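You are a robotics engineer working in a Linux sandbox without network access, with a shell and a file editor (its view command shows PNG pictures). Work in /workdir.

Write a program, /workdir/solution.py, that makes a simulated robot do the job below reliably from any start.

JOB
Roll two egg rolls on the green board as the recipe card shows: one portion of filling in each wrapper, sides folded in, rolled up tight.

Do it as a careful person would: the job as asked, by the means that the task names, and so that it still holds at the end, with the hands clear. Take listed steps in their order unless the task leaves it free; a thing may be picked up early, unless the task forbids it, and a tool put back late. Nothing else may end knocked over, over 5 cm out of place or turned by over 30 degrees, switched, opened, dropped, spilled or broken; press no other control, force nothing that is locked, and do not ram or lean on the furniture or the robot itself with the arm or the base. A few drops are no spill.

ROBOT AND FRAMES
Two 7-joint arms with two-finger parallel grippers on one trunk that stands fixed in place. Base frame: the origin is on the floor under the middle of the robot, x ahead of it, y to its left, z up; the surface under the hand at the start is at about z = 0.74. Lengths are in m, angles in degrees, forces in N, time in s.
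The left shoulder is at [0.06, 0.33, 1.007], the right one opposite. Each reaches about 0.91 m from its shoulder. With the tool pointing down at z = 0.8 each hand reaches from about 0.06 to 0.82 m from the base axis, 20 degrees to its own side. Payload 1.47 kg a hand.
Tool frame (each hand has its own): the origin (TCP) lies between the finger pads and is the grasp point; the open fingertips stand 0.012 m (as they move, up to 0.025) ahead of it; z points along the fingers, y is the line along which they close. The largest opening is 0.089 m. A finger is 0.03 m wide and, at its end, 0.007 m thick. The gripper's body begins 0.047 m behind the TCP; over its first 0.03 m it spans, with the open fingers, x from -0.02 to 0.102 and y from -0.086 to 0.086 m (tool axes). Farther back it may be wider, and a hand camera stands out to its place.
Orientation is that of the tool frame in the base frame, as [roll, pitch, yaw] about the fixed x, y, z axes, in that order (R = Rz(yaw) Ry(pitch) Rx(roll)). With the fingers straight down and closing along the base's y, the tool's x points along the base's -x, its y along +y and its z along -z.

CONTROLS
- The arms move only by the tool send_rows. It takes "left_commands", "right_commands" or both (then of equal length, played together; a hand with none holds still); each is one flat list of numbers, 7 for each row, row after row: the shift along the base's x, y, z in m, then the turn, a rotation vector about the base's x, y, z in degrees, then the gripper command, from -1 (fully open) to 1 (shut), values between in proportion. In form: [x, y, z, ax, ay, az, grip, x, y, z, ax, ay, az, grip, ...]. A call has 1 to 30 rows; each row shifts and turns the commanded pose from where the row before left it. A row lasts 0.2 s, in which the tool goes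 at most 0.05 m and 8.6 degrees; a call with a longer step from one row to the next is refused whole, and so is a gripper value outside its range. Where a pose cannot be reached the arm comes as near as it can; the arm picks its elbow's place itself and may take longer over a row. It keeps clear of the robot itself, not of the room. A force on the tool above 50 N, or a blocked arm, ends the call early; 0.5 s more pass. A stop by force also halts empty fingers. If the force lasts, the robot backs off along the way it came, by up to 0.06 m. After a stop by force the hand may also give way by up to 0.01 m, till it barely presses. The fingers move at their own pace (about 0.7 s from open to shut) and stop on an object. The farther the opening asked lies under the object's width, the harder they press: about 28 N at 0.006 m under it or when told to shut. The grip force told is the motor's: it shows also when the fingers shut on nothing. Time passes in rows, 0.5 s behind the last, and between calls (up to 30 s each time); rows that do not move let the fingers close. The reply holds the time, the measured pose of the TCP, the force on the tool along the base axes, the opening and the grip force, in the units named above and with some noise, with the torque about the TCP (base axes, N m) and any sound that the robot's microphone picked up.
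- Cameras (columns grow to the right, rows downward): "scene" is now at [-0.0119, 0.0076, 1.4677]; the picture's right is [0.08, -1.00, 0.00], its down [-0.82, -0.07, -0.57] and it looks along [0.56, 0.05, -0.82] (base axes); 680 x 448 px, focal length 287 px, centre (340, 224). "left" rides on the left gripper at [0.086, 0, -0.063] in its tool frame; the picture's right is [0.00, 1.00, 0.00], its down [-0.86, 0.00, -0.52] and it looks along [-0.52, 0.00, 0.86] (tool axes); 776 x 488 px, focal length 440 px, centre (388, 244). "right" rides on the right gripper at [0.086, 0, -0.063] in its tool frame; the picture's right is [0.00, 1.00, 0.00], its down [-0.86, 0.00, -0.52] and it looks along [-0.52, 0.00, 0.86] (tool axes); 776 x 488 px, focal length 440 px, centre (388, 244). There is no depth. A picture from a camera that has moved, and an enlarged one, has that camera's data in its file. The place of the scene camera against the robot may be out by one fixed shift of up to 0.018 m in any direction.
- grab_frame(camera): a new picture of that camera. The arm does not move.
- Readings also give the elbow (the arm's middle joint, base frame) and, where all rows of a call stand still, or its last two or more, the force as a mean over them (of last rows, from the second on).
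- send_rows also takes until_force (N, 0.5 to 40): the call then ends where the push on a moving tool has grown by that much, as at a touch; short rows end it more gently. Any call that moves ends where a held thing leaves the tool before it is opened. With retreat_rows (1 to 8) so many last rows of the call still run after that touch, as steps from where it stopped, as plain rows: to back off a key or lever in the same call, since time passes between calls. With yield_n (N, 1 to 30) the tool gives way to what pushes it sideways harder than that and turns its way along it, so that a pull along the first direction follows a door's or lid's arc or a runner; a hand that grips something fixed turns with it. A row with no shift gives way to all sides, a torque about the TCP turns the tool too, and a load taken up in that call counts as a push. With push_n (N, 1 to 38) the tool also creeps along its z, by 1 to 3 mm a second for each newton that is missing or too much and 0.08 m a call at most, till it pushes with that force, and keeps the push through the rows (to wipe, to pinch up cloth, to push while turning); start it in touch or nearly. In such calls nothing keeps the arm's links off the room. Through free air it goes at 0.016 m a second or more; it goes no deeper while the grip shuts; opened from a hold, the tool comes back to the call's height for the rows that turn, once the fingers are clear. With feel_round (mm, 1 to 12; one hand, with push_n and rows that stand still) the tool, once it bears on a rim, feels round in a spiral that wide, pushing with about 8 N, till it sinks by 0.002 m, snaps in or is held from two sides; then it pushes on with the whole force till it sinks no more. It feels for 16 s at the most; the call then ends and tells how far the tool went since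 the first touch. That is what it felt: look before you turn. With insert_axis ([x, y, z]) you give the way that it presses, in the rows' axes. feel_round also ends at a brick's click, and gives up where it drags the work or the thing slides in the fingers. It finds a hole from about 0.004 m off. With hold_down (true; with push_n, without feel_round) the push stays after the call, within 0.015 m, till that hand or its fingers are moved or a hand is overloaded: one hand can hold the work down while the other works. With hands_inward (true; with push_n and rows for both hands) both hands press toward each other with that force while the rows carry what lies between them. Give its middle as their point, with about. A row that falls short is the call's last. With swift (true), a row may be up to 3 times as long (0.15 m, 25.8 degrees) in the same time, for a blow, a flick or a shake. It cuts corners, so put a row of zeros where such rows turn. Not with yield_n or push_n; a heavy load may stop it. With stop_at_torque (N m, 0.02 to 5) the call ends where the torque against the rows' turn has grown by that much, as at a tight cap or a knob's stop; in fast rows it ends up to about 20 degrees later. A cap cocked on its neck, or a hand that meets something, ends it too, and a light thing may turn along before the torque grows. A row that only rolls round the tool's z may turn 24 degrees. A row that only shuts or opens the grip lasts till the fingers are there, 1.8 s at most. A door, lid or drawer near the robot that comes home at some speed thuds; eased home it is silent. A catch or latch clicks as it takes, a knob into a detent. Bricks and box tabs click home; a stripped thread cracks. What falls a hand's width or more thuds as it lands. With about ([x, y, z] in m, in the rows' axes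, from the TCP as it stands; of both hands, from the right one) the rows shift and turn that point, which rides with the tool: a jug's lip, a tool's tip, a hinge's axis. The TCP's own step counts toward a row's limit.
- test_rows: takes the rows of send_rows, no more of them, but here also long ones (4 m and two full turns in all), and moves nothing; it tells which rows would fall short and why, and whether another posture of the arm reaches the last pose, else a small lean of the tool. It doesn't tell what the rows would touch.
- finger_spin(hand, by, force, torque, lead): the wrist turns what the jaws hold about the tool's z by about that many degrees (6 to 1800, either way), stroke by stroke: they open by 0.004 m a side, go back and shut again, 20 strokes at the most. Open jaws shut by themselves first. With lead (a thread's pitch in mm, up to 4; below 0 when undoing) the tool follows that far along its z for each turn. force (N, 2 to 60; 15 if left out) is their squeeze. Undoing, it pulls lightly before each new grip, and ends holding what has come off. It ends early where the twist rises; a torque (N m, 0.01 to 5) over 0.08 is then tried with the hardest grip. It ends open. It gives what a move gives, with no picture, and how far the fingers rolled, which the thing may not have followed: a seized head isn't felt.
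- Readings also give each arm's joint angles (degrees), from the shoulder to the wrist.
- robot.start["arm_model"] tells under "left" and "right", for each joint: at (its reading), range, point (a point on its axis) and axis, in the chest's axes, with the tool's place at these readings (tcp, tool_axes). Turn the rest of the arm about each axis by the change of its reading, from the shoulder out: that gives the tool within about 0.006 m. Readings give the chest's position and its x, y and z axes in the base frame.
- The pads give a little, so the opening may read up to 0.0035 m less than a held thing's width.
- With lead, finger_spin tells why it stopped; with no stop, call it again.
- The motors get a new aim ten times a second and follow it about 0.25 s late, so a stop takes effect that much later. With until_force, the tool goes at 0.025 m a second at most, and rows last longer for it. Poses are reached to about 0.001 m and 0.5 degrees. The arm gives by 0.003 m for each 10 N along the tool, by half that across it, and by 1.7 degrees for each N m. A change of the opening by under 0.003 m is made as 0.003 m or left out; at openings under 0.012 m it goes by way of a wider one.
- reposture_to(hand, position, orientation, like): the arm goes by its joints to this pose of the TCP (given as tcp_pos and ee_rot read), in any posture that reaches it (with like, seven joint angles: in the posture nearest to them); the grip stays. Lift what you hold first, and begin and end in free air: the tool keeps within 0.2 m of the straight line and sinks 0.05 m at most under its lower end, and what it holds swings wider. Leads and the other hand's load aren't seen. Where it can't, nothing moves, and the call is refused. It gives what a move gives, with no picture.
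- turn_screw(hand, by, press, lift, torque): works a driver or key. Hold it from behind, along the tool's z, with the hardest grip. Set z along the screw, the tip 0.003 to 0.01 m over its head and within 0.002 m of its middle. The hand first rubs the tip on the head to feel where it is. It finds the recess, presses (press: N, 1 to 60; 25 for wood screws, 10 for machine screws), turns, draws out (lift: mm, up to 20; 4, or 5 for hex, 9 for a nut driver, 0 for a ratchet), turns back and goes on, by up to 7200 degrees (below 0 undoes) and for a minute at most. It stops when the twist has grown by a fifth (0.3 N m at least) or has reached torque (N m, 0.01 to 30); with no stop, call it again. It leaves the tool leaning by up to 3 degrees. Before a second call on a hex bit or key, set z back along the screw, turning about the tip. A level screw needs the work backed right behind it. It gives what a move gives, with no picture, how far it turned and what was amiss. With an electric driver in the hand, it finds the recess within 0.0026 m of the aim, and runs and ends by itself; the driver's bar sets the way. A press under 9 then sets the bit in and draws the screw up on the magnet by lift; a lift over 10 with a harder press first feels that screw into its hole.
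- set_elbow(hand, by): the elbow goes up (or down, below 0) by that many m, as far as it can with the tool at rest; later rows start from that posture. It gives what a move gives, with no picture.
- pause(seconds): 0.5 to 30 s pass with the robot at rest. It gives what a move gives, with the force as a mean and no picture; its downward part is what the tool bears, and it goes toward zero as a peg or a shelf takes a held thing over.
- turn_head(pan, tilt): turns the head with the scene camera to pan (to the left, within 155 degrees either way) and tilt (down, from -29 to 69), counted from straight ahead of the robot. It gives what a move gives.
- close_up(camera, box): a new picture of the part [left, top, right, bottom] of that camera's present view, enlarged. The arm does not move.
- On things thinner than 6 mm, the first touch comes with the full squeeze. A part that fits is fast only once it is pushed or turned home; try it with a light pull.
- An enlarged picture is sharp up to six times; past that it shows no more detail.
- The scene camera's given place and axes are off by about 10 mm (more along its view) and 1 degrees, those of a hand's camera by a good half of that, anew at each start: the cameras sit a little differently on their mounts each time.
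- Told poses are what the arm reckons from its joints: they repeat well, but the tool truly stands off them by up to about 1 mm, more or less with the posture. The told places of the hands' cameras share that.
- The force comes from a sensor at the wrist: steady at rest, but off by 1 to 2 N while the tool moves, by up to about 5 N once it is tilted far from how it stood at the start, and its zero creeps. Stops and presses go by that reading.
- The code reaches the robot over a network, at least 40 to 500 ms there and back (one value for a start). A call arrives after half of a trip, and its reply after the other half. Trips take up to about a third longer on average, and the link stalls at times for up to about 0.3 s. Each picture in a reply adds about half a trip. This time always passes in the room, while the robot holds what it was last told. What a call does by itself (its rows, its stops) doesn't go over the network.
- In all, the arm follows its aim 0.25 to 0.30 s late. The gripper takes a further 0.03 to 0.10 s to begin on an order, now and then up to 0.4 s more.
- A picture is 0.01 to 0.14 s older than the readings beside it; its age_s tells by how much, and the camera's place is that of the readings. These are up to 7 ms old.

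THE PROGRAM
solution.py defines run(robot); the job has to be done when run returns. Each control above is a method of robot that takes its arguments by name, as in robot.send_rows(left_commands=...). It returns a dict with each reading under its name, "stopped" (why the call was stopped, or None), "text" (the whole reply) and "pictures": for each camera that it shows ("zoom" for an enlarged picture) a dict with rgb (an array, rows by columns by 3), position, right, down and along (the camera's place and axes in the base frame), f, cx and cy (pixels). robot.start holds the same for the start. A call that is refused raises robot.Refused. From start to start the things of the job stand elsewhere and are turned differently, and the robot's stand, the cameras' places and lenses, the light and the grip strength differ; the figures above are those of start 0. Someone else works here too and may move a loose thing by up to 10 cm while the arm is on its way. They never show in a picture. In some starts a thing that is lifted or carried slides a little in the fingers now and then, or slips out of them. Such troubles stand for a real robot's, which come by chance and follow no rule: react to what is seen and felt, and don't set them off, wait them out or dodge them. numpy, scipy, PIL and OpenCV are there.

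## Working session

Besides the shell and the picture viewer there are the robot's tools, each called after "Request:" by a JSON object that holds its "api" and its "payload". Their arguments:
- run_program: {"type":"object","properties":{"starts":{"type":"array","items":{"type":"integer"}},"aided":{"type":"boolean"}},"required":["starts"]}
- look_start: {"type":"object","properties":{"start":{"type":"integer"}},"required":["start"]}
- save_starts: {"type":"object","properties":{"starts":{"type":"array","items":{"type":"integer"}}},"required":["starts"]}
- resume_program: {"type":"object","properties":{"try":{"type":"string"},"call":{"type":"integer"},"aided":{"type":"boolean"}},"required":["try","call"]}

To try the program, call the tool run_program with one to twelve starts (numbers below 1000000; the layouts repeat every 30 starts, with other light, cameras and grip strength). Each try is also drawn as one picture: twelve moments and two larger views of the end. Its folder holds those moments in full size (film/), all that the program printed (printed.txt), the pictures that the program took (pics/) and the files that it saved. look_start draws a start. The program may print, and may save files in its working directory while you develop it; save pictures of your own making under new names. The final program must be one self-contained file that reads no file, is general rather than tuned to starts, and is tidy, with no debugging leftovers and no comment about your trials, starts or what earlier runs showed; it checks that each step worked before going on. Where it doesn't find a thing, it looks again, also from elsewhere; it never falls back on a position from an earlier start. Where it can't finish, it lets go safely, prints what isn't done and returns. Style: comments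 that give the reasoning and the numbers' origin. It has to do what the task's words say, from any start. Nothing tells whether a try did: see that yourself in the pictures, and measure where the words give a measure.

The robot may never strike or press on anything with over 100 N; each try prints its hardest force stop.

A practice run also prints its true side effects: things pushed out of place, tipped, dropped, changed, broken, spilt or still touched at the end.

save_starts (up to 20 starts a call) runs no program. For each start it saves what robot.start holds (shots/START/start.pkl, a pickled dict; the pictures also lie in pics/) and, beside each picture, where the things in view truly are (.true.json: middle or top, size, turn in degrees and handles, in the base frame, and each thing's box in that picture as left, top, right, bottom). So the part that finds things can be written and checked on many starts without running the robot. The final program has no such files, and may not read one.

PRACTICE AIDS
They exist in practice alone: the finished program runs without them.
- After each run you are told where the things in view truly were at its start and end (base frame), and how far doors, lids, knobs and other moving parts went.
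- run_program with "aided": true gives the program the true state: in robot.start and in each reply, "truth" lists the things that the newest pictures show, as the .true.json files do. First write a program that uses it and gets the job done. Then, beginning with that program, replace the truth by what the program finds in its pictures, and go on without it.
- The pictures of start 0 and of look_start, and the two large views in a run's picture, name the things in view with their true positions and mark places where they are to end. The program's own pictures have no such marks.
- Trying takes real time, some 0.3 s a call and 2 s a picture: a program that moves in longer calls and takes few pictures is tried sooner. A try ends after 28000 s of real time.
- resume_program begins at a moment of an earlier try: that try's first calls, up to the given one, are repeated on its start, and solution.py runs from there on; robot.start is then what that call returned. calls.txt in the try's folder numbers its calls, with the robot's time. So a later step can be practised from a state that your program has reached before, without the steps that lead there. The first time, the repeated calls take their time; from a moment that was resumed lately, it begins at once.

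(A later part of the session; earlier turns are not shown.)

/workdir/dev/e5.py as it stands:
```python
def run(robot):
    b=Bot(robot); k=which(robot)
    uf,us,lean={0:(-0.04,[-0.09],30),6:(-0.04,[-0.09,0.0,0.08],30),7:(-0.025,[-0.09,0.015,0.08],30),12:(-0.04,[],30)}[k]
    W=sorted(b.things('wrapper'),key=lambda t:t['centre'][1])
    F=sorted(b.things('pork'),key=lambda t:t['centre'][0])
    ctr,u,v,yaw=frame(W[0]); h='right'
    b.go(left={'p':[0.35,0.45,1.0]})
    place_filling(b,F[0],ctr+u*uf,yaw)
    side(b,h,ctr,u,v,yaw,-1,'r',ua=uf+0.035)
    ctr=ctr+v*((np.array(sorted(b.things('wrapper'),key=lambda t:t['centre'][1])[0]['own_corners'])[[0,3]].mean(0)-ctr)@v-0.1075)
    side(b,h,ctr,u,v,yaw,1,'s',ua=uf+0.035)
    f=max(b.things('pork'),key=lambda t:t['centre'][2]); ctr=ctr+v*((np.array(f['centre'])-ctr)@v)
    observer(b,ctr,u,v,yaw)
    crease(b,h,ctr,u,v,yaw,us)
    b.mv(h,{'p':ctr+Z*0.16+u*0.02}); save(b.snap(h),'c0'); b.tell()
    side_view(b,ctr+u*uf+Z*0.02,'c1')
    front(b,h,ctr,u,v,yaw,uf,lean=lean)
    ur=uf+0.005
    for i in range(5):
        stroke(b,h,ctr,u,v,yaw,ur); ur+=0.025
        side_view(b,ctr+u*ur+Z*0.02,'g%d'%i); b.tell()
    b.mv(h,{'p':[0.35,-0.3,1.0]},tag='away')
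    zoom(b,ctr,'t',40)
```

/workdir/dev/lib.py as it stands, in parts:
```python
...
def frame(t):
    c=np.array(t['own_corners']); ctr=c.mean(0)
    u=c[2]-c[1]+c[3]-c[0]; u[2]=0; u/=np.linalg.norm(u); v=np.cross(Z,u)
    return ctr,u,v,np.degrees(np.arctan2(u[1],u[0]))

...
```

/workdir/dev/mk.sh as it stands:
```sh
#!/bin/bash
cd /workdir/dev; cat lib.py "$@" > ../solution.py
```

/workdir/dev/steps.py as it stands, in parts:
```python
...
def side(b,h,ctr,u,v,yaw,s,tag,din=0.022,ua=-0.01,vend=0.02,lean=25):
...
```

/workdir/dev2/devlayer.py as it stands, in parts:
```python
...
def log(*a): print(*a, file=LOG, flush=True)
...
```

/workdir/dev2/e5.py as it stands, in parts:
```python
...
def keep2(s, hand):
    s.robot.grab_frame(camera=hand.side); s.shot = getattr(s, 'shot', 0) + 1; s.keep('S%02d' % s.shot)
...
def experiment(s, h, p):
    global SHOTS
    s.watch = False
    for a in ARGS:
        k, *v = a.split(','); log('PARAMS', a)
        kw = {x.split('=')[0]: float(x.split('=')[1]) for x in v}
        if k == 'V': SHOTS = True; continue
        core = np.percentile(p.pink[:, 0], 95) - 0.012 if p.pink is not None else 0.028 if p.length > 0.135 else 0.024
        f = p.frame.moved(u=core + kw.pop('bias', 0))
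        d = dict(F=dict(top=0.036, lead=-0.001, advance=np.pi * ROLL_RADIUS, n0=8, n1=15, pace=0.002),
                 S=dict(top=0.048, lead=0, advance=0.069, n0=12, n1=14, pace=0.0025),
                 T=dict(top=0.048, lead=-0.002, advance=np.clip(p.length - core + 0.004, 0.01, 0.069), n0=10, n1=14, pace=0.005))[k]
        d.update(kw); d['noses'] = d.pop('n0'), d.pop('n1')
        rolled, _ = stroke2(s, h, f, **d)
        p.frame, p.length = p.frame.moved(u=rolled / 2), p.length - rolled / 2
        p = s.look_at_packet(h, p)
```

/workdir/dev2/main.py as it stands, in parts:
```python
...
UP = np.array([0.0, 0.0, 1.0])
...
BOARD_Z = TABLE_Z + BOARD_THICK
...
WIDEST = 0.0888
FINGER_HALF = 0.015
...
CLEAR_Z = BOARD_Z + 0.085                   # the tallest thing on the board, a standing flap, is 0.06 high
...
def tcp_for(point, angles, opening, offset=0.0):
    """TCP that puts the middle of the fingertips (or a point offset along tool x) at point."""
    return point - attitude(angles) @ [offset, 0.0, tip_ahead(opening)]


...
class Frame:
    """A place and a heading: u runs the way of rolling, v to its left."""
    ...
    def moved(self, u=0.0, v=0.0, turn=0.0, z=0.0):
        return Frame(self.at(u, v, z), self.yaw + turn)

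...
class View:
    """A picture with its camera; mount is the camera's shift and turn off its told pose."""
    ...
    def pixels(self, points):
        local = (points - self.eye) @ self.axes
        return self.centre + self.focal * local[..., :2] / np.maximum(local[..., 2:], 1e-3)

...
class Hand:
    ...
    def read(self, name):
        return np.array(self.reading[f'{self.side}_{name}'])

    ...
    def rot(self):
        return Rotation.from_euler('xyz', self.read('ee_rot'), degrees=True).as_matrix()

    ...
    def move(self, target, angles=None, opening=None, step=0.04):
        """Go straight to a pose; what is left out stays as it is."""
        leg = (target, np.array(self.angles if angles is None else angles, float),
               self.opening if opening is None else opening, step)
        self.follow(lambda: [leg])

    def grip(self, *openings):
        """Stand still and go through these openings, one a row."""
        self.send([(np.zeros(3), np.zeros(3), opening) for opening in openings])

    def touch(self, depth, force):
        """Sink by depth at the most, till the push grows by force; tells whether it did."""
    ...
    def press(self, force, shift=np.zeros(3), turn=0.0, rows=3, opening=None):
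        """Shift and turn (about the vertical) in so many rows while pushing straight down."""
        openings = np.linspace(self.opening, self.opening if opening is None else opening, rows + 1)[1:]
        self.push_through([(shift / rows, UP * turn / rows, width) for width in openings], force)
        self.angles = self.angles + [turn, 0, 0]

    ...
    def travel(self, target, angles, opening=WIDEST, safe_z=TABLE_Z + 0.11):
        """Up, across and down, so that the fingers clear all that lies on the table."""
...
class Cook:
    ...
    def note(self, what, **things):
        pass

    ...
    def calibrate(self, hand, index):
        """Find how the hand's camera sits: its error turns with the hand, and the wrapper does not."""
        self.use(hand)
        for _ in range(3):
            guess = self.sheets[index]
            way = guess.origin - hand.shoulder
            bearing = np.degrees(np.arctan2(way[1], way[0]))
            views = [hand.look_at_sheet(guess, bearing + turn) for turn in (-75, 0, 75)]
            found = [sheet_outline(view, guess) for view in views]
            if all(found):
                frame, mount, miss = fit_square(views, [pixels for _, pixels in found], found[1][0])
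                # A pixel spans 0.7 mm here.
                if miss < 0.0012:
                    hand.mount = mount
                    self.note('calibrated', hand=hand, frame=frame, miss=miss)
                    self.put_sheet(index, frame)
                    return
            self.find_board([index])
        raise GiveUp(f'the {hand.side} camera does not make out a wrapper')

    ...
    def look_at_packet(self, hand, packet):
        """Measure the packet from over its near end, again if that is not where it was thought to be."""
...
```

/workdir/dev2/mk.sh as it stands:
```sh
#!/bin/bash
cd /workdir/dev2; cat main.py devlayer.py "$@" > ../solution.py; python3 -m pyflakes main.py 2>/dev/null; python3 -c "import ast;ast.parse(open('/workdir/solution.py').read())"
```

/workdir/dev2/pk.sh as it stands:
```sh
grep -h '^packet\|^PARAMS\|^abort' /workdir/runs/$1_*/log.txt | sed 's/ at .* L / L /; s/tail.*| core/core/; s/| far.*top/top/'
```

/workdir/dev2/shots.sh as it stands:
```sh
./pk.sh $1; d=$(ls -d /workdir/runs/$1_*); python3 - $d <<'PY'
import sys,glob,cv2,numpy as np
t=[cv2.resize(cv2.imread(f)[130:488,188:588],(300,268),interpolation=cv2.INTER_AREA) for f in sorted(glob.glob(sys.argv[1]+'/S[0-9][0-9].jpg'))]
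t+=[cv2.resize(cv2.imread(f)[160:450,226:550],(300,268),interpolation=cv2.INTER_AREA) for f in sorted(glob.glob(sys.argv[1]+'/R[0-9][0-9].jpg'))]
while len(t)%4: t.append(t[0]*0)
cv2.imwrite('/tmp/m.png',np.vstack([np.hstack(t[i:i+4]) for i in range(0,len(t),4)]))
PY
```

```bash
cd /workdir/dev2 && python3 - <<'PY'
import cv2,numpy as np
t=[]
for n in '182R02 182R03 182R04 182R05 182R09 182R15 182L01 182L02 191R06 191R07 191R08 191R11'.split():
    im=cv2.imread('/workdir/runs/085_start%s/%s.jpg'%(n[:3],n[3:]+''))
    im=cv2.resize(im,(388,244),interpolation=cv2.INTER_AREA) if n[3]=='L' else im[210:454,194:582].copy()
    cv2.putText(im,n,(4,16),0,.55,(0,0,255),2); t.append(im)
cv2.imwrite('/tmp/m.png',np.vstack([np.hstack(t[i:i+4]) for i in range(0,12,4)]))
PY
grep -v '^   \.' /workdir/runs/085_start182/log.txt | sed -n '/== R/,/== L/p' | grep '^stroke\|^packet\|^lane' | sed 's/ | far.*top/ top/' | cut -c1-200 | head -34
```

```text
packet #71 R01 at [-0.099, -0.124] yaw 1.3 L 0.206 W 0.106 tail 0.000 pink [0.011, 0.034] n893 | core [0.019, -0.001] skew -1 tilt 0 top 0.053 open 0.52 ears [[-0.016, 0.018, 0.051], [-0.018, -0.024, 
lane #82 left near [-0.135, -0.17] turn 0 strain 0.000
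packet #92 R02 at [-0.131, -0.166] yaw -0.3 L 0.212 W 0.104 tail -0.000 pink [0.015, 0.039] n1030 | core [0.026, -0.002] skew -2 tilt 0 top 0.055 open 0.52 ears [[-0.012, 0.021, 0.055], [-0.014, -0.02
stroke #97 tcp -0.023 z 0.0242 F -1.7 0.7 9.7 contact -0.010 (0.013) side 0.001
stroke #98 tcp 0.017 z 0.0264 F -0.2 0.1 10.8 contact 0.023 (0.006) side 0.001
stroke #99 tcp 0.056 z 0.0262 F -0.4 -0.2 11.4 contact 0.039 (-0.016) side 0.018
stroke #100 tcp 0.094 z 0.0151 F -0.5 -0.5 10.8 contact 0.057 (-0.038) side 0.020
stroke #101 tcp 0.121 z 0.0173 F -3.1 -1.2 15.4 contact 0.070 (-0.052) side 0.016
packet #105 R03 at [-0.067, -0.172] yaw -2.5 L 0.150 W 0.124 tail 0.007 | core [0.026, 0.002] skew 4 tilt 171 top 0.034 open 0.38 ears [[0.027, 0.041, 0.006], [0.012, -0.066, 0.002]]
stroke #110 tcp -0.014 z 0.0282 F -0.5 1.0 9.8 contact -0.001 (0.013) side 0.016
stroke #111 tcp 0.025 z 0.0275 F -2.0 2.0 13.6 contact 0.019 (-0.007) side 0.026
stroke #112 tcp 0.066 z 0.0269 F 1.8 2.3 9.9 contact 0.045 (-0.021) side 0.013
stroke #113 tcp 0.103 z 0.0195 F -3.1 2.5 15.6 contact 0.054 (-0.049) side 0.021
stroke #114 tcp 0.121 z 0.0201 F -4.5 1.3 13.4 contact 0.063 (-0.059) side 0.021
packet #118 R04 at [-0.009, -0.176] yaw -1.2 L 0.092 W 0.133 tail 0.008 | core [0.022, 0.002] skew -1 tilt 11 top 0.037 open 0.24 ears [[-0.019, 0.04, 0.017], [-0.019, -0.064, 0.032]]
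stroke #123 tcp -0.017 z 0.0334 F 0.9 0.3 8.0 contact -0.000 (0.016) side 0.015
stroke #124 tcp 0.021 z 0.0300 F -4.6 0.6 12.7 contact 0.014 (-0.007) side 0.025
stroke #125 tcp 0.060 z 0.0282 F -5.6 0.2 13.9 contact 0.045 (-0.015) side 0.024
stroke #125 tcp 0.060 z 0.0282 F -5.6 0.2 13.9 contact 0.045 (-0.015) side 0.024
packet #129 R05 at [0.026, -0.179] yaw -1.2 L 0.088 W 0.136 tail 0.008 | core [0.023, 0.003] skew -1 tilt 12 top 0.039 open 0.22 ears [[-0.019, 0.041, 0.021], [-0.016, -0.063, 0.039]]
lane #129 left near [-0.008, -0.18] turn 0 strain 0.000
packet #140 R06 at [-0.005, -0.18] yaw 0.2 L 0.088 W 0.136 tail 0.008 | core [0.022, 0.002] skew -0 tilt 13 top 0.039 open 0.23 ears [[-0.019, 0.041, 0.02], [-0.014, -0.063, 0.039]]
stroke #145 tcp -0.017 z 0.0325 F 0.3 0.6 9.1 contact 0.002 (0.020) side 0.021
stroke #146 tcp 0.020 z 0.0306 F -5.0 -0.2 12.4 contact 0.014 (-0.006) side 0.023
stroke #146 tcp 0.020 z 0.0306 F -5.0 -0.2 12.4 contact 0.014 (-0.006) side 0.023
packet #150 R07 at [0.001, -0.18] yaw 0.2 L 0.087 W 0.136 tail 0.008 | core [0.023, 0.002] skew -0 tilt 15 top 0.043 open 0.22 ears [[-0.02, 0.041, 0.02], [-0.011, -0.062, 0.043]]
stroke #155 tcp -0.017 z 0.0333 F 1.0 0.6 7.5 contact -0.002 (0.015) side 0.021
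stroke #156 tcp 0.018 z 0.0301 F -5.0 0.6 12.7 contact 0.010 (-0.009) side 0.024
stroke #156 tcp 0.018 z 0.0301 F -5.0 0.6 12.7 contact 0.010 (-0.009) side 0.024
packet #160 R08 at [0.006, -0.181] yaw 0.2 L 0.086 W 0.136 tail 0.008 | core [0.023, 0.002] skew 1 tilt 23 top 0.044 open 0.22 ears [[-0.021, 0.04, 0.018], [-0.008, -0.063, 0.044]]
stroke #165 tcp -0.016 z 0.0332 F 0.9 0.3 8.0 contact -0.002 (0.014) side 0.016
stroke #166 tcp 0.018 z 0.0286 F -4.4 0.8 11.6 contact 0.010 (-0.009) side 0.028
stroke #167 tcp 0.057 z 0.0268 F -4.0 1.2 11.9 contact 0.042 (-0.015) side 0.029
stroke #168 tcp 0.094 z 0.0243 F -4.8 0.9 12.2 contact 0.071 (-0.023) side 0.028
```

View /tmp/m.png

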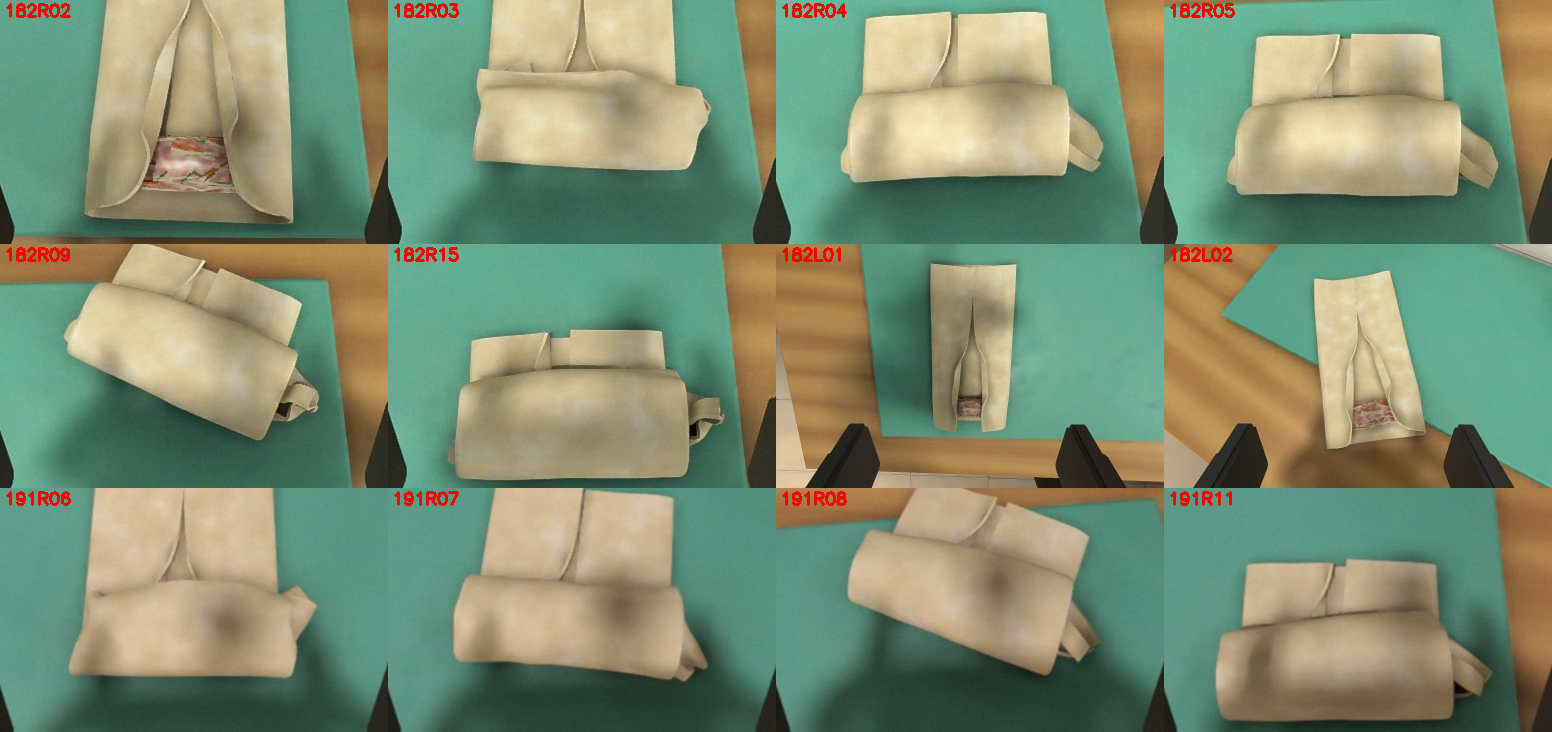

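```bash
cd /workdir/dev2 && cat > ears.py <<'EOF'
import sys,re,glob,numpy as np
for run in sys.argv[1:]:
  for d in sorted(glob.glob('/workdir/runs/%s_*'%run),key=lambda x:int(x.split('start')[1])):
    prev=None;par='';side=[]
    for l in open(d+'/log.txt'):
        if l.startswith('PARAMS'): par=re.sub(r"[':,{}()]",'',l[7:]).strip()
        if l.startswith('lane'): hand=l.split()[2][0]
        if l.startswith('stroke'): side.append(float(re.search(r'side (\S+)',l)[1]))
        if l.startswith('packet'):
            m=re.search(r'(\w\d\d) at .* L (\S+) W (\S+)',l); L=float(m[2])
            e=re.search(r'ears (.*)',l); c=re.search(r'core (\[.*?\]) skew (\S+) tilt (\S+)',l)
            cur=(L,float(m[3]),eval(e[1]) if e else None,eval(c[1]) if c else None, c and c[2], c and c[3])
            if prev and prev[0]>0.2 and 0.14<L<0.185:
                f=lambda a:' '.join('%3d'%round(1000*x) for x in np.ravel(a)) if a is not None else '-'
                print(d.split('start')[1]+m[1][0],hand,par,'| core',f(prev[3]),'sk',prev[4],'ears',f(np.array(prev[2])[:,1]),'-> L',f([L,cur[1]]),'t',cur[5],'ears',f(cur[2]),'side %d'%(1000*np.mean(side[-4:])))
            prev=cur
EOF
python3 ears.py 085
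```

```text
180R l flip -0.006 0.072 near 0.125 | core  25  -1 sk 0 ears  21 -20 -> L 164 113 t 178 ears  20  38   6  13 -33   5 side 0
180L r flip -0.006 0.065 near 0.1 | core  28   0 sk -2 ears  28 -36 -> L 161 113 t 179 ears  26  35   6  22 -33   5 side 0
181R l flip -0.006 0.065 near 0.125 | core  26   1 sk -1 ears  23 -17 -> L 158 123 t 171 ears  30  57  12  13 -34   5 side -5
181L l flip -0.006 0.072 near 0.1 | core  25   0 sk -2 ears  17 -23 -> L 165 116 t 169 ears  22  35   6  21 -40   6 side 8
182R l flip -0.006 0.072 near 0.1 | core  26  -2 sk -2 ears  21 -21 -> L 150 124 t 171 ears  27  41   6  12 -66   2 side 13
183R l flip -0.006 0.072 near 0.1 | core  26   0 sk -1 ears  22 -18 -> L 147 123 t 163 ears  18  31   4   9 -66   1 side 12
183L l flip -0.006 0.065 near 0.125 | core  24   1 sk -2 ears  17 -22 -> L 164 123 t 161 ears  27  52   7  18 -46   7 side 7
184R l flip -0.006 0.065 near 0.1 | core  27   1 sk -1 ears  20 -28 -> L 163 117 t 179 ears  19  35   5  17 -36   4 side 8
184L l flip -0.006 0.072 near 0.125 | core  26   1 sk 0 ears  23 -16 -> L 161 114 t 178 ears  24  38   7  18 -41   8 side 4
186R l flip -0.006 0.072 near 0.1 | core  25   0 sk -0 ears  26 -19 -> L 157 122 t 174 ears  32  46   8  18 -26  11 side 1
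186L r flip -0.006 0.065 near 0.125 | core  27  -3 sk 2 ears  17 -21 -> L 157 122 t 172 ears  27  47   5  26 -42   9 side -7
188R l flip -0.006 0.072 near 0.125 | core  24   0 sk -2 ears  17 -22 -> L 160 120 t 172 ears  29  46   7  15 -18   8 side 0
188L r flip -0.006 0.065 near 0.1 | core  26   0 sk -3 ears  23 -19 -> L 156 118 t 176 ears  28  47   8  21 -38   6 side 2
189R r flip -0.006 0.065 near 0.1 | core  27   2 sk -2 ears  21 -30 -> L 163 122 t 162 ears  28  49   8  17 -47   6 side -4
189L r flip -0.006 0.072 near 0.125 | core  26   1 sk -2 ears  16 -22 -> L 160 120 t 176 ears  31  38   5  19 -45   7 side -3
190R l flip -0.006 0.065 near 0.125 | core  24   0 sk -0 ears  21 -17 -> L 162 118 t 157 ears  23  27   6  17 -43   6 side 6
190L r flip -0.006 0.072 near 0.1 | core  24  -2 sk -2 ears  22 -18 -> L 160 122 t 161 ears  32  39   5  22 -37   5 side -2
191R l flip -0.006 0.072 near 0.125 | core  24   0 sk -1 ears  35 -37 -> L 154 126 t 146 ears  10  28   7  12 -62   9 side 13
191L r flip -0.006 0.065 near 0.1 | core  30   1 sk -1 ears  27 -35 -> L 159 123 t 167 ears  24  33   6  30 -53   6 side 6
192R l flip -0.006 0.065 near 0.1 | core  26   0 sk -2 ears  17 -26 -> L 162 118 t 176 ears  27  43   7  19 -32   4 side 5
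192L r flip -0.006 0.072 near 0.125 | core  29  -1 sk -2 ears  27 -30 -> L 163 120 t 179 ears  22  43   7  18 -45   7 side 7
```

```bash
cd /workdir/dev2 && python3 - <<'EOF'
s=open('e5.py').read()
s=s.replace("        core = np.percentile(p.pink","""        if k == 'K':
            tuck(s, h, p, **kw); p = s.look_at_packet(h, p); continue
        core = np.percentile(p.pink""")
s+='''
def tuck(s, hand, p, u=-0.016, nose=20, low=0.004, opening=0.0888, end=0.06, force=12):
    core = p.frame.moved(u=np.percentile(p.pink[:, 0], 95) - 0.012)
    angles = np.array([core.yaw, nose - 90, 0])
    at = lambda z, o: tcp_for(core.at(u, 0, z), angles, o, -FINGER_HALF)
    height = lambda: (hand.tip - FINGER_HALF * hand.rot[:, 0])[2] - BOARD_Z
    hand.travel(at(0.068, WIDEST), angles, safe_z=CLEAR_Z)
    hand.grip(WIDEST, WIDEST, WIDEST)
    free = hand.read('contact_force')
    s.note('free', hand=hand)
    hand.move(at(0.028, opening), opening=opening, step=0.006)
    s.keep2(hand)
    hand.touch(height() - low, 4)
    s.note('stroke', hand=hand, frame=core, height=height()); s.keep2(hand)
    if end < opening: hand.move(at(height(), end), opening=end); s.keep2(hand)
    if force: hand.press(force + free[2], rows=3)
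    s.note('stroke', hand=hand, frame=core, height=height()); s.keep2(hand)
    hand.move(hand.pos + 0.03 * UP - 0.01 * core.u, step=0.004)
'''
open('e5.py','w').write(s)
EOF
python3 r.py 074 159 R02 e5.py K,u=-0.017,opening=0.08,end=0.08
```

```text
try 074_start159 call 104
```

Request:
{"api": "resume_program", "payload": {"try": "074_start159", "call": 104, "aided": true}}

```text
start 159: the program ran to its end; ended at 240 s after 16 calls; force stops 0; side effects: none; picture: runs/086_start159/film.png
truly, at the start (base frame, m): square wrapper middle [0.516, 0.345, 0.753], its own corners [[0.425, 0.467, 0.753], [0.394, 0.255, 0.753], [0.607, 0.223, 0.753], [0.638, 0.436, 0.753]], 100% lying open; square wrapper middle [0.48, 0.098, 0.753], its own corners [[0.389, 0.22, 0.753], [0.358, 0.007, 0.753], [0.57, -0.024, 0.753], [0.602, 0.189, 0.753]], 100% lying open; pork filling portion middle [0.513, -0.214, 0.756], turned -110.0 degrees; pork filling portion middle [0.579, -0.238, 0.756], turned -110.0 degrees; square filling dish middle [0.546, -0.226, 0.746], turned -110.0 degrees; green rolling board middle [0.498, 0.222, 0.746], turned -98.0 degrees; mini egg roll middle [0.44, -0.46, 0.757], turned 0.0 degrees; mini egg roll middle [0.56, -0.46, 0.757], turned 0.0 degrees
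truly, at the end (base frame, m): square wrapper middle [0.516, 0.345, 0.753], its own corners [[0.425, 0.467, 0.753], [0.394, 0.255, 0.753], [0.607, 0.223, 0.753], [0.638, 0.436, 0.753]], 100% lying open; square wrapper middle [0.447, 0.057, 0.758], its own corners [[0.352, 0.111, 0.791], [0.345, 0.033, 0.795], [0.551, 0.041, 0.759], [0.549, 0.039, 0.757]], 52% lying open; pork filling portion middle [0.436, 0.355, 0.765], turned -99.0 degrees; pork filling portion middle [0.371, 0.07, 0.765], turned -99.0 degrees; mini egg roll middle [0.44, -0.512, 0.757], turned 0.0 degrees; mini egg roll middle [0.44, -0.564, 0.757], turned 0.0 degrees; mini egg roll middle [0.44, -0.46, 0.757], turned 0.0 degrees; mini egg roll middle [0.44, -0.616, 0.757], turned 0.0 degrees; small baking sheet middle [0.5, -0.538, 0.745], turned -90.0 degrees; mini egg roll middle [0.56, -0.512, 0.757], turned 0.0 degrees; mini egg roll middle [0.56, -0.564, 0.757], turned 0.0 degrees; mini egg roll middle [0.56, -0.46, 0.757], turned 0.0 degrees; mini egg roll middle [0.56, -0.616, 0.757], turned 0.0 degrees
```

```bash
cd /workdir/dev2; ./shots.sh 086; grep '^stroke' /workdir/runs/086*/log.txt
```

```text
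packet #1 R01 L 0.211 W 0.104 core [0.026, 0.0] skew -1 tilt 0 top 0.058 open 0.52 ears [[-0.006, 0.034, 0.058], [-0.009, -0.025, 0.056]]
PARAMS K,u=-0.017,opening=0.08,end=0.08
packet #13 R02 L 0.210 W 0.108 core [0.028, -0.001] skew 0 tilt 1 top 0.043 open 0.52 ears [[-0.026, 0.037, 0.039], [-0.02, -0.041, 0.043]]
stroke #6 tcp -0.027 z 0.0062 F -0.1 -0.0 1.1 contact 0.032 (0.059) side 0.037
stroke #8 tcp -0.026 z 0.0030 F -2.4 -1.7 11.0 contact -0.010 (0.016) side -0.020
```

View /tmp/m.png

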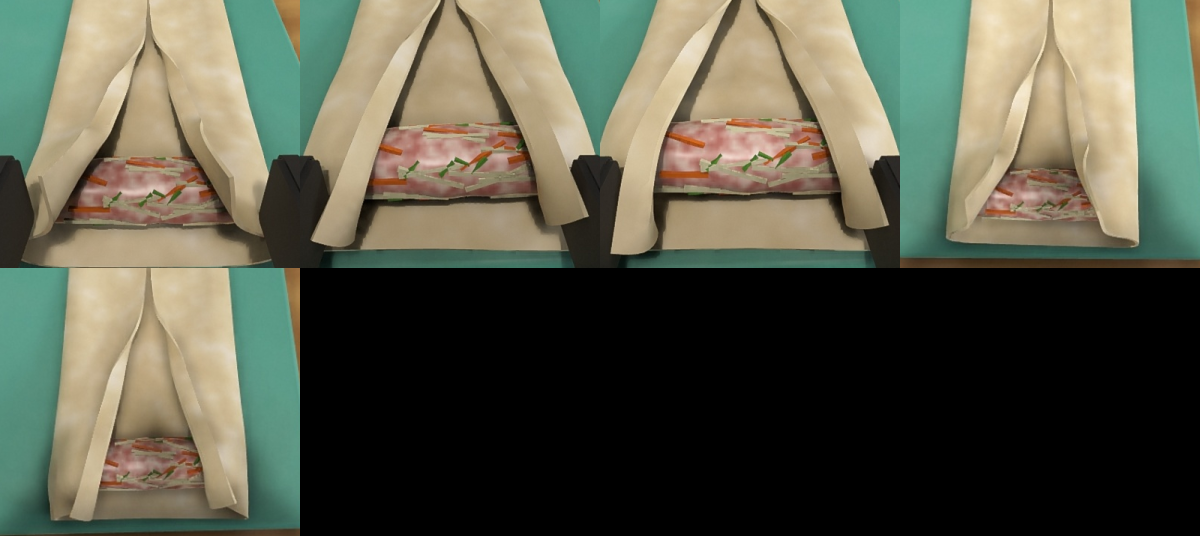

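```bash
cd /workdir/dev2 && python3 r.py 074 159 R02 e5.py K,u=-0.017,opening=0.055,end=0.055,low=0.008 F,lead=-0.002,advance=0.064 S
```

```text
try 074_start159 call 104
```

Request:
{"api": "resume_program", "payload": {"try": "074_start159", "call": 104, "aided": true}}

```text
start 159: the program ran to its end; ended at 284 s after 41 calls; force stops 0; side effects: none; picture: runs/087_start159/film.png
truly, at the start (base frame, m): square wrapper middle [0.516, 0.345, 0.753], its own corners [[0.425, 0.467, 0.753], [0.394, 0.255, 0.753], [0.607, 0.223, 0.753], [0.638, 0.436, 0.753]], 100% lying open; square wrapper middle [0.48, 0.098, 0.753], its own corners [[0.389, 0.22, 0.753], [0.358, 0.007, 0.753], [0.57, -0.024, 0.753], [0.602, 0.189, 0.753]], 100% lying open; pork filling portion middle [0.513, -0.214, 0.756], turned -110.0 degrees; pork filling portion middle [0.579, -0.238, 0.756], turned -110.0 degrees; square filling dish middle [0.546, -0.226, 0.746], turned -110.0 degrees; green rolling board middle [0.498, 0.222, 0.746], turned -98.0 degrees; mini egg roll middle [0.44, -0.46, 0.757], turned 0.0 degrees; mini egg roll middle [0.56, -0.46, 0.757], turned 0.0 degrees
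truly, at the end (base frame, m): square wrapper middle [0.516, 0.345, 0.753], its own corners [[0.425, 0.467, 0.753], [0.394, 0.255, 0.753], [0.607, 0.223, 0.753], [0.638, 0.436, 0.753]], 100% lying open; square wrapper middle [0.496, 0.046, 0.765], its own corners [[0.48, 0.097, 0.771], [0.461, 0.023, 0.773], [0.554, 0.029, 0.754], [0.554, 0.033, 0.755]], 24% lying open; pork filling portion middle [0.436, 0.355, 0.765], turned -99.0 degrees; mini egg roll middle [0.44, -0.512, 0.757], turned 0.0 degrees; mini egg roll middle [0.44, -0.564, 0.757], turned 0.0 degrees; mini egg roll middle [0.44, -0.46, 0.757], turned 0.0 degrees; mini egg roll middle [0.44, -0.616, 0.757], turned 0.0 degrees; small baking sheet middle [0.5, -0.538, 0.745], turned -90.0 degrees; mini egg roll middle [0.56, -0.512, 0.757], turned 0.0 degrees; mini egg roll middle [0.56, -0.564, 0.757], turned 0.0 degrees; mini egg roll middle [0.56, -0.46, 0.757], turned 0.0 degrees; mini egg roll middle [0.56, -0.616, 0.757], turned 0.0 degrees
```

```bash
cd /workdir/dev2; ./shots.sh 087; grep '^stroke' /workdir/runs/087*/log.txt
```

```text
packet #1 R01 L 0.211 W 0.104 core [0.026, 0.0] skew -1 tilt 0 top 0.058 open 0.52 ears [[-0.006, 0.034, 0.058], [-0.009, -0.025, 0.056]]
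PARAMS K,u=-0.017,opening=0.055,end=0.055,low=0.008
packet #12 R02 L 0.210 W 0.104 core [0.028, -0.0] skew 0 tilt 6 top 0.039 open 0.52 ears [[-0.027, 0.029, 0.031], [-0.025, -0.027, 0.039]]
PARAMS F,lead=-0.002,advance=0.064
packet #25 R03 L 0.153 W 0.116 tail -0.001 top 0.038 open 0.39
PARAMS S
packet #38 R04 L 0.092 W 0.120 tail -0.001 top 0.035 open 0.24
stroke #6 tcp -0.033 z 0.0092 F -0.5 -0.9 1.2 contact -0.017 (0.015) side 0.027
stroke #8 tcp -0.033 z 0.0032 F -2.5 -1.8 7.6 contact -0.013 (0.020) side 0.000
stroke #17 tcp -0.019 z 0.0248 F -3.0 -2.9 12.1 contact -0.006 (0.013) side -0.013
stroke #18 tcp 0.021 z 0.0259 F -1.3 -1.3 11.2 contact 0.020 (-0.001) side -0.007
stroke #19 tcp 0.060 z 0.0231 F -0.8 0.1 10.0 contact 0.038 (-0.022) side 0.019
stroke #20 tcp 0.097 z 0.0147 F -3.1 -3.8 14.4 contact 0.052 (-0.045) side -0.013
stroke #21 tcp 0.106 z 0.0147 F -5.2 -2.4 14.0 contact 0.055 (-0.052) side 0.002
stroke #30 tcp -0.015 z 0.0284 F 1.6 -0.4 8.7 contact -0.000 (0.015) side -0.006
stroke #31 tcp 0.023 z 0.0278 F -0.1 0.3 12.1 contact 0.016 (-0.007) side -0.022
stroke #32 tcp 0.063 z 0.0262 F 0.9 0.8 10.6 contact 0.042 (-0.021) side -0.013
stroke #33 tcp 0.100 z 0.0190 F -1.9 -0.0 11.6 contact 0.053 (-0.048) side -0.008
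stroke #34 tcp 0.118 z 0.0196 F -4.4 -0.9 14.6 contact 0.060 (-0.058) side -0.008
```

View /tmp/m.png

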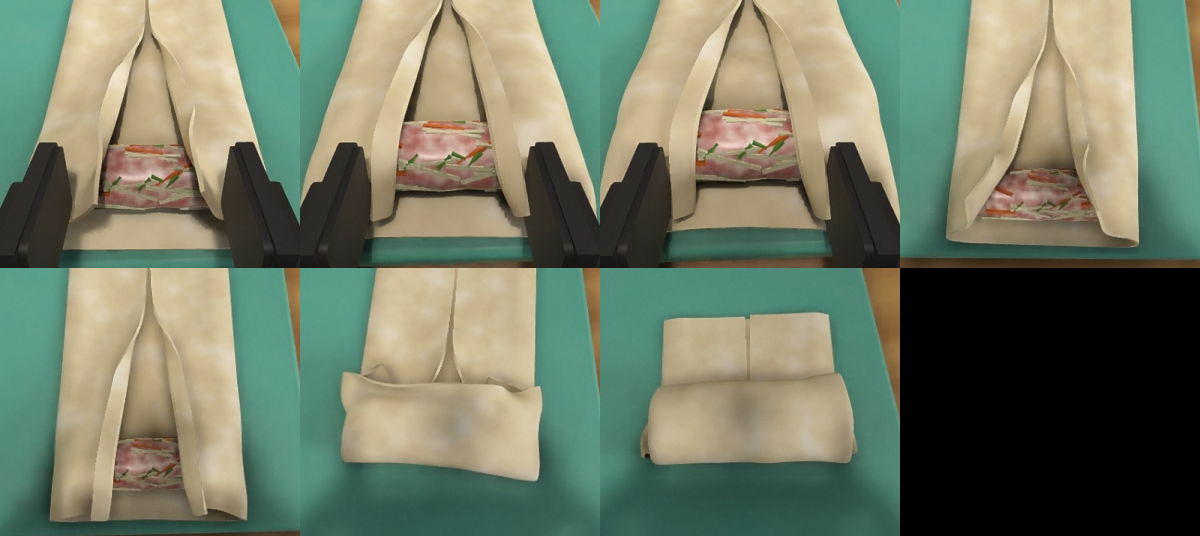

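```bash
cd /workdir/dev2 && cat > k5.py <<'EOF'
from main import *
import json,sys,glob
def load(p):
    j=json.load(open(p+'.json')); j['rgb']=cv2.imread(p+'.png')[...,::-1]; return j
d='/workdir/runs/085_start182/'
mounts=[np.array(eval(l.split('mount ')[1])) for l in open(d+'log.txt') if l.startswith('calibrated')]
fs=[f[:-4] for f in sorted(glob.glob(d+'pics/*.png')) if 'scene' not in f]
print([f.split('/')[-1] for f in fs])
t=[]
for f in fs:
    n=int(f.split('/')[-1][:3])
    if not 255<n<345: continue
    v=View(load(f),mounts['right' in f])
    u,w=np.meshgrid(np.arange(0.75,0.35,-0.0014),np.arange(0.5,0.0,-0.0014),indexing='ij')
    px=v.pixels(np.stack([u,w,u*0+BOARD_Z],-1)).astype(np.float32)
    im=cv2.remap(np.ascontiguousarray(v.picture['rgb'][...,::-1]),px,None,cv2.INTER_LINEAR)
    b=Frame([0.568,0.216,BOARD_Z],1); c=b.at(np.array([-1,-1,1,1])*.14,np.array([-1,1,1,-1])*.265)
    cv2.polylines(im,[np.c_[(0.5-c[:,1])/0.0014,(0.75-c[:,0])/0.0014].astype(np.int32)],True,(0,0,255),1)
    cv2.putText(im,f.split('/')[-1],(4,16),0,.55,(0,0,255),2); t.append(im)
t=t[:8]
while len(t)%4: t.append(t[0]*0)
cv2.imwrite('/tmp/m.png',np.vstack([np.hstack(t[i:i+4]) for i in range(0,len(t),4)]))
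EOF
python3 k5.py; sed -n '/packet #282/,/packet #303/p' /workdir/runs/085_start182/log.txt | cut -c1-150
```

```text
['000_left', '000_right', '007_left', '010_left', '012_left', '016_right', '019_right', '021_right', '025_left', '028_left', '042_left', '044_left', '048_right', '051_right', '068_left', '080_left', '092_left', '117_left', '133_left', '148_left', '160_left', '172_left', '183_left', '194_left', '208_left', '220_left', '231_left', '243_left', '255_left', '267_left', '279_left', '290_left', '301_left', '306_left', '316_left', '327_left', '349_left', '351_left', '363_left', '365_left', '373_left', '384_left', '387_left', '394_left', '406_left', '408_left', '415_left', '422_left', '430_left', '437_left', '445_left', '452_left', '459_left', '467_left', '474_left', '481_left', '483_left', '485_left', '497_left', '509_left']
packet #282 L01 at [-0.11, 0.127] yaw 0.8 L 0.217 W 0.106 tail -0.001 pink [0.019, 0.043] n864 | core [0.028, -0.001] skew -1 tilt 0 | far [0.214, -0.
   .283 t=574.2 l n=8 - p=[0.6427, 0.3431, 0.7831] F=[-0.2, 0.7, -0.3] w=0.0861 g=0.0  
   .284 t=577.1 l n=11 U p=[0.6442, 0.343, 0.7706] F=[-0.5, 0.5, 1.3] w=0.0823 g=0.1 stopped in row 11 (left hand): the force on the tool changed 
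   .285 t=578.4 l n=3 P p=[0.6438, 0.3428, 0.7686] F=[-1.1, 0.4, 6.6] w=0.0861 g=2.9  
   .286 t=579.7 l n=9 - p=[0.6425, 0.3426, 0.8218] F=[-0.6, 0.3, -1.0] w=0.0848 g=0.0 stopped in row 3 (left hand): the held thing left the tool;  
   .287 t=582.6 l n=7 - p=[0.6128, 0.3435, 0.7844] F=[-0.5, 0.3, -0.9] w=0.0848 g=0.1  
   .288 t=585.5 l n=11 U p=[0.6137, 0.3434, 0.7695] F=[-0.7, 0.5, 0.7] w=0.0848 g=0.7 stopped in row 10 (left hand): the force on the tool changed 
   .289 t=586.8 l n=3 P p=[0.6141, 0.3432, 0.7684] F=[-2.7, 0.3, 7.8] w=0.0863 g=4.0  
   .290 t=588.0 l n=9 - p=[0.6124, 0.3431, 0.8213] F=[-0.2, 0.5, -0.9] w=0.0848 g=0.0 stopped in row 3 (left hand): the held thing left the tool;  
   .291 t=590.2 l n=7 - p=[0.5827, 0.3433, 0.7833] F=[-0.1, 0.6, -0.6] w=0.0848 g=0.0  
   .292 t=593.0 l n=11 U p=[0.5829, 0.3429, 0.7697] F=[-0.8, 0.4, 0.5] w=0.0848 g=0.5 stopped in row 10 (left hand): the force on the tool changed 
   .293 t=594.3 l n=3 P p=[0.5836, 0.3431, 0.7684] F=[-3.7, 0.3, 7.8] w=0.0867 g=3.9  
PARAMS {'flip': (-0.006, 0.065), 'near': 0.125}
lane #293 left near [-0.134, 0.013] turn 30 strain 0.000
   .294 t=595.9 l n=2 - p=[0.5821, 0.3437, 0.784] F=[-0.4, 0.5, -0.4] w=0.0685 g=0.1 stopped in row 2 (left hand): the held thing left the tool;  
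   .295 t=597.7 l n=1 - p=[0.5833, 0.3434, 0.7879] F=[-0.3, 0.4, -0.7] w=0.0685 g=0.1  
   .296 t=600.3 l n=11 U p=[0.5832, 0.3434, 0.7744] F=[-0.4, 0.0, 0.8] w=0.0685 g=0.0 stopped in row 10 (left hand): the force on the tool changed 
   .297 t=601.7 l n=3 P p=[0.5834, 0.3434, 0.7741] F=[-1.4, -0.1, 3.5] w=0.0689 g=0.5  
   .298 t=606.6 l n=21 P p=[0.542, 0.2916, 0.774] F=[0.6, 1.8, 3.3] w=0.0689 g=0.9  
   .299 t=608.2 l n=4 - p=[0.5408, 0.2911, 0.803] F=[-0.3, 0.5, -0.3] w=0.0685 g=0.2  
   .300 t=612.0 l n=15 - p=[0.3502, -0.0001, 0.9497] F=[-0.4, 0.4, -0.4] w=0.0888 g=0.0  
   .302 t=617.2 l n=9 - p=[0.4417, 0.2309, 0.8953] F=[-0.5, -0.5, 0.9] w=0.0888 g=0.2  
packet #303 L02 at [-0.069, 0.057] yaw 2.7 L 0.121 W 0.161 tail 0.043 | core [-0.018, -0.034] skew 36 tilt 22 | far [0.13, 0.074] top 0.053 open 0.52 
```

View /tmp/m.png

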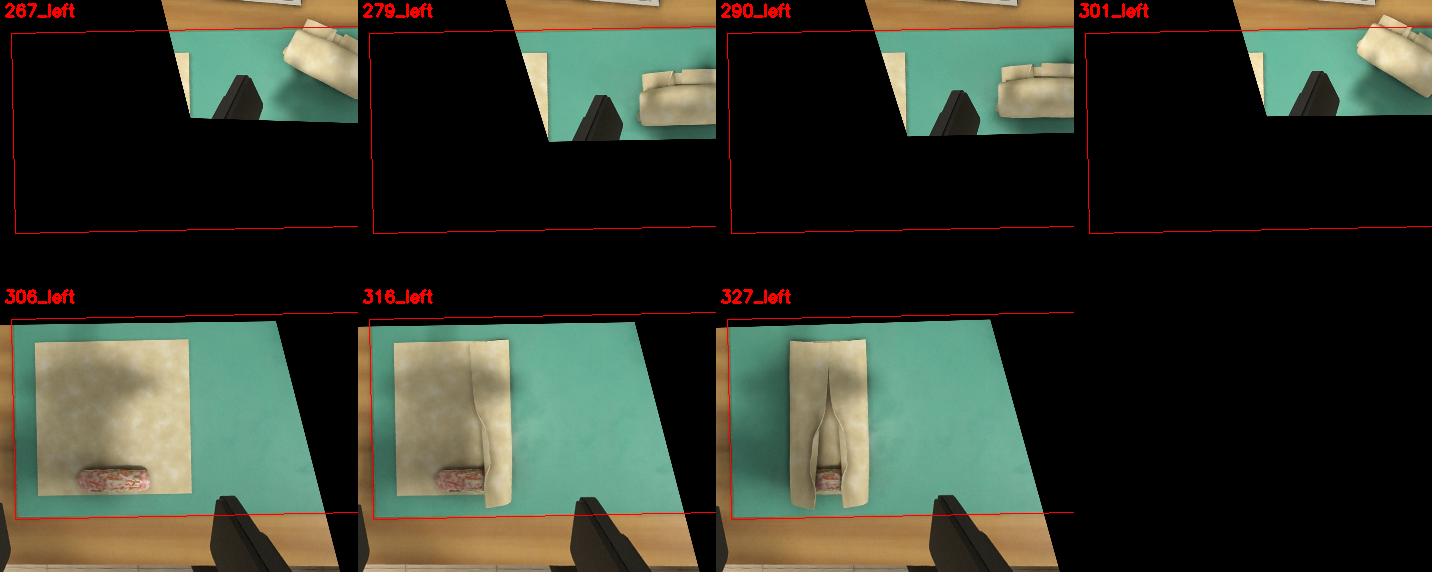

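```bash
cd /workdir/dev2 && sed -i 's/255<n<345/345<n<375/; s/np.arange(0.75,0.35,-0.0014)/np.arange(0.72,0.32,-0.0014)/' k5.py && python3 k5.py >/dev/null
```

```text
(no output)
```

View /tmp/m.png

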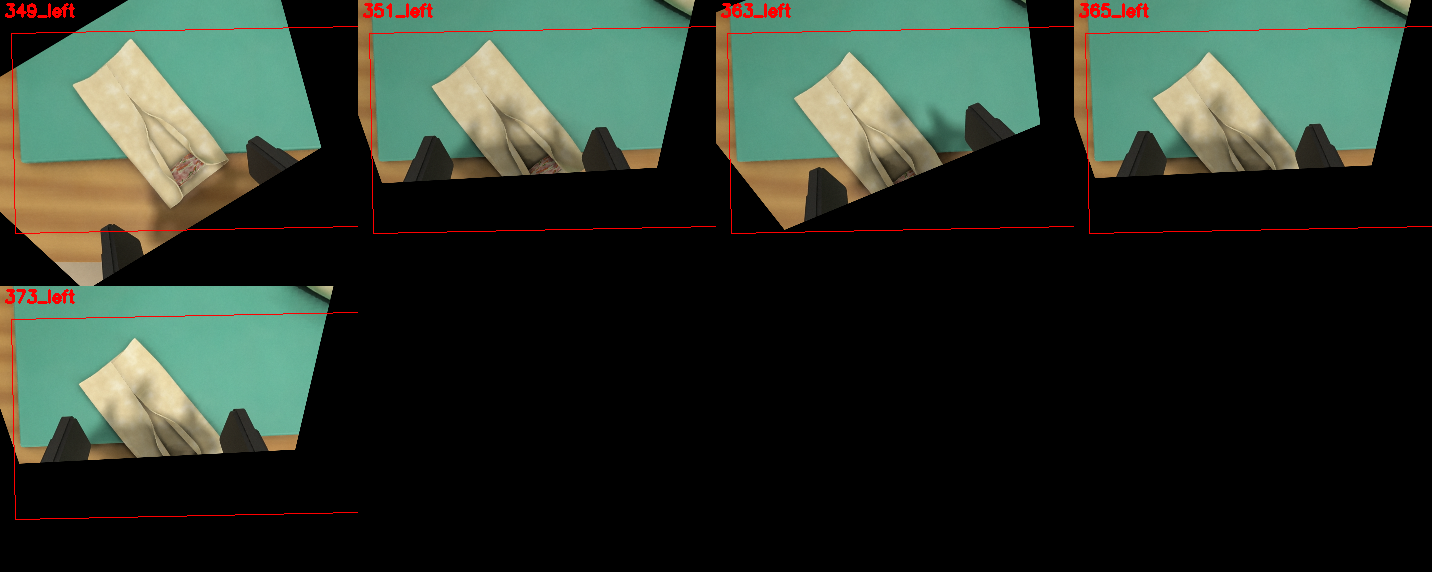

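```bash
cd /workdir/runs/085_start182; ls . film; sed -n '325,352p' calls.txt | cut -c1-160; head -c 600 printed.txt
```

```text
.:
L01.jpg
L02.jpg
L03.jpg
L04.jpg
L05.jpg
L06.jpg
L07.jpg
L08.jpg
L09.jpg
L10.jpg
L11.jpg
L12.jpg
L13.jpg
L14.jpg
L15.jpg
L16.jpg
L17.jpg
L18.jpg
L19.jpg
L20.jpg
L21.jpg
L22.jpg
L23.jpg
L24.jpg
L25.jpg
R01.jpg
R02.jpg
R03.jpg
R04.jpg
R05.jpg
R06.jpg
R07.jpg
R08.jpg
R09.jpg
R10.jpg
R11.jpg
R12.jpg
R13.jpg
R14.jpg
R15.jpg
R16.jpg
R17.jpg
calls.txt
film
film.png
log.txt
pics
printed.txt
solution.py

film:
00_0s.png
01_35s.png
02_77s.png
03_118s.png
04_170s.png
05_236s.png
06_331s.png
07_457s.png
08_630s.png
09_737s.png
10_864s.png
11_959s.png
325 666.2 s grab_frame
326 670.0 s send_rows
327 672.9 s send_rows
328 676.5 s send_rows
329 679.3 s send_rows
330 680.6 s send_rows
331 684.2 s send_rows
332 685.8 s send_rows
333 689.8 s send_rows
334 693.1 s reposture_to
335 695.9 s send_rows
336 696.1 s grab_frame
337 698.1 s send_rows
338 698.3 s grab_frame
339 701.3 s send_rows
340 702.6 s send_rows
341 704.2 s send_rows
342 708.2 s send_rows
343 710.8 s send_rows
344 713.5 s send_rows
345 713.8 s grab_frame
346 717.3 s send_rows
347 720.2 s send_rows
348 723.8 s send_rows
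349 726.6 s send_rows
350 728.0 s send_rows
351 731.6 s send_rows
352 733.2 s send_rows
Not done: the left roll: the roll would not close
```

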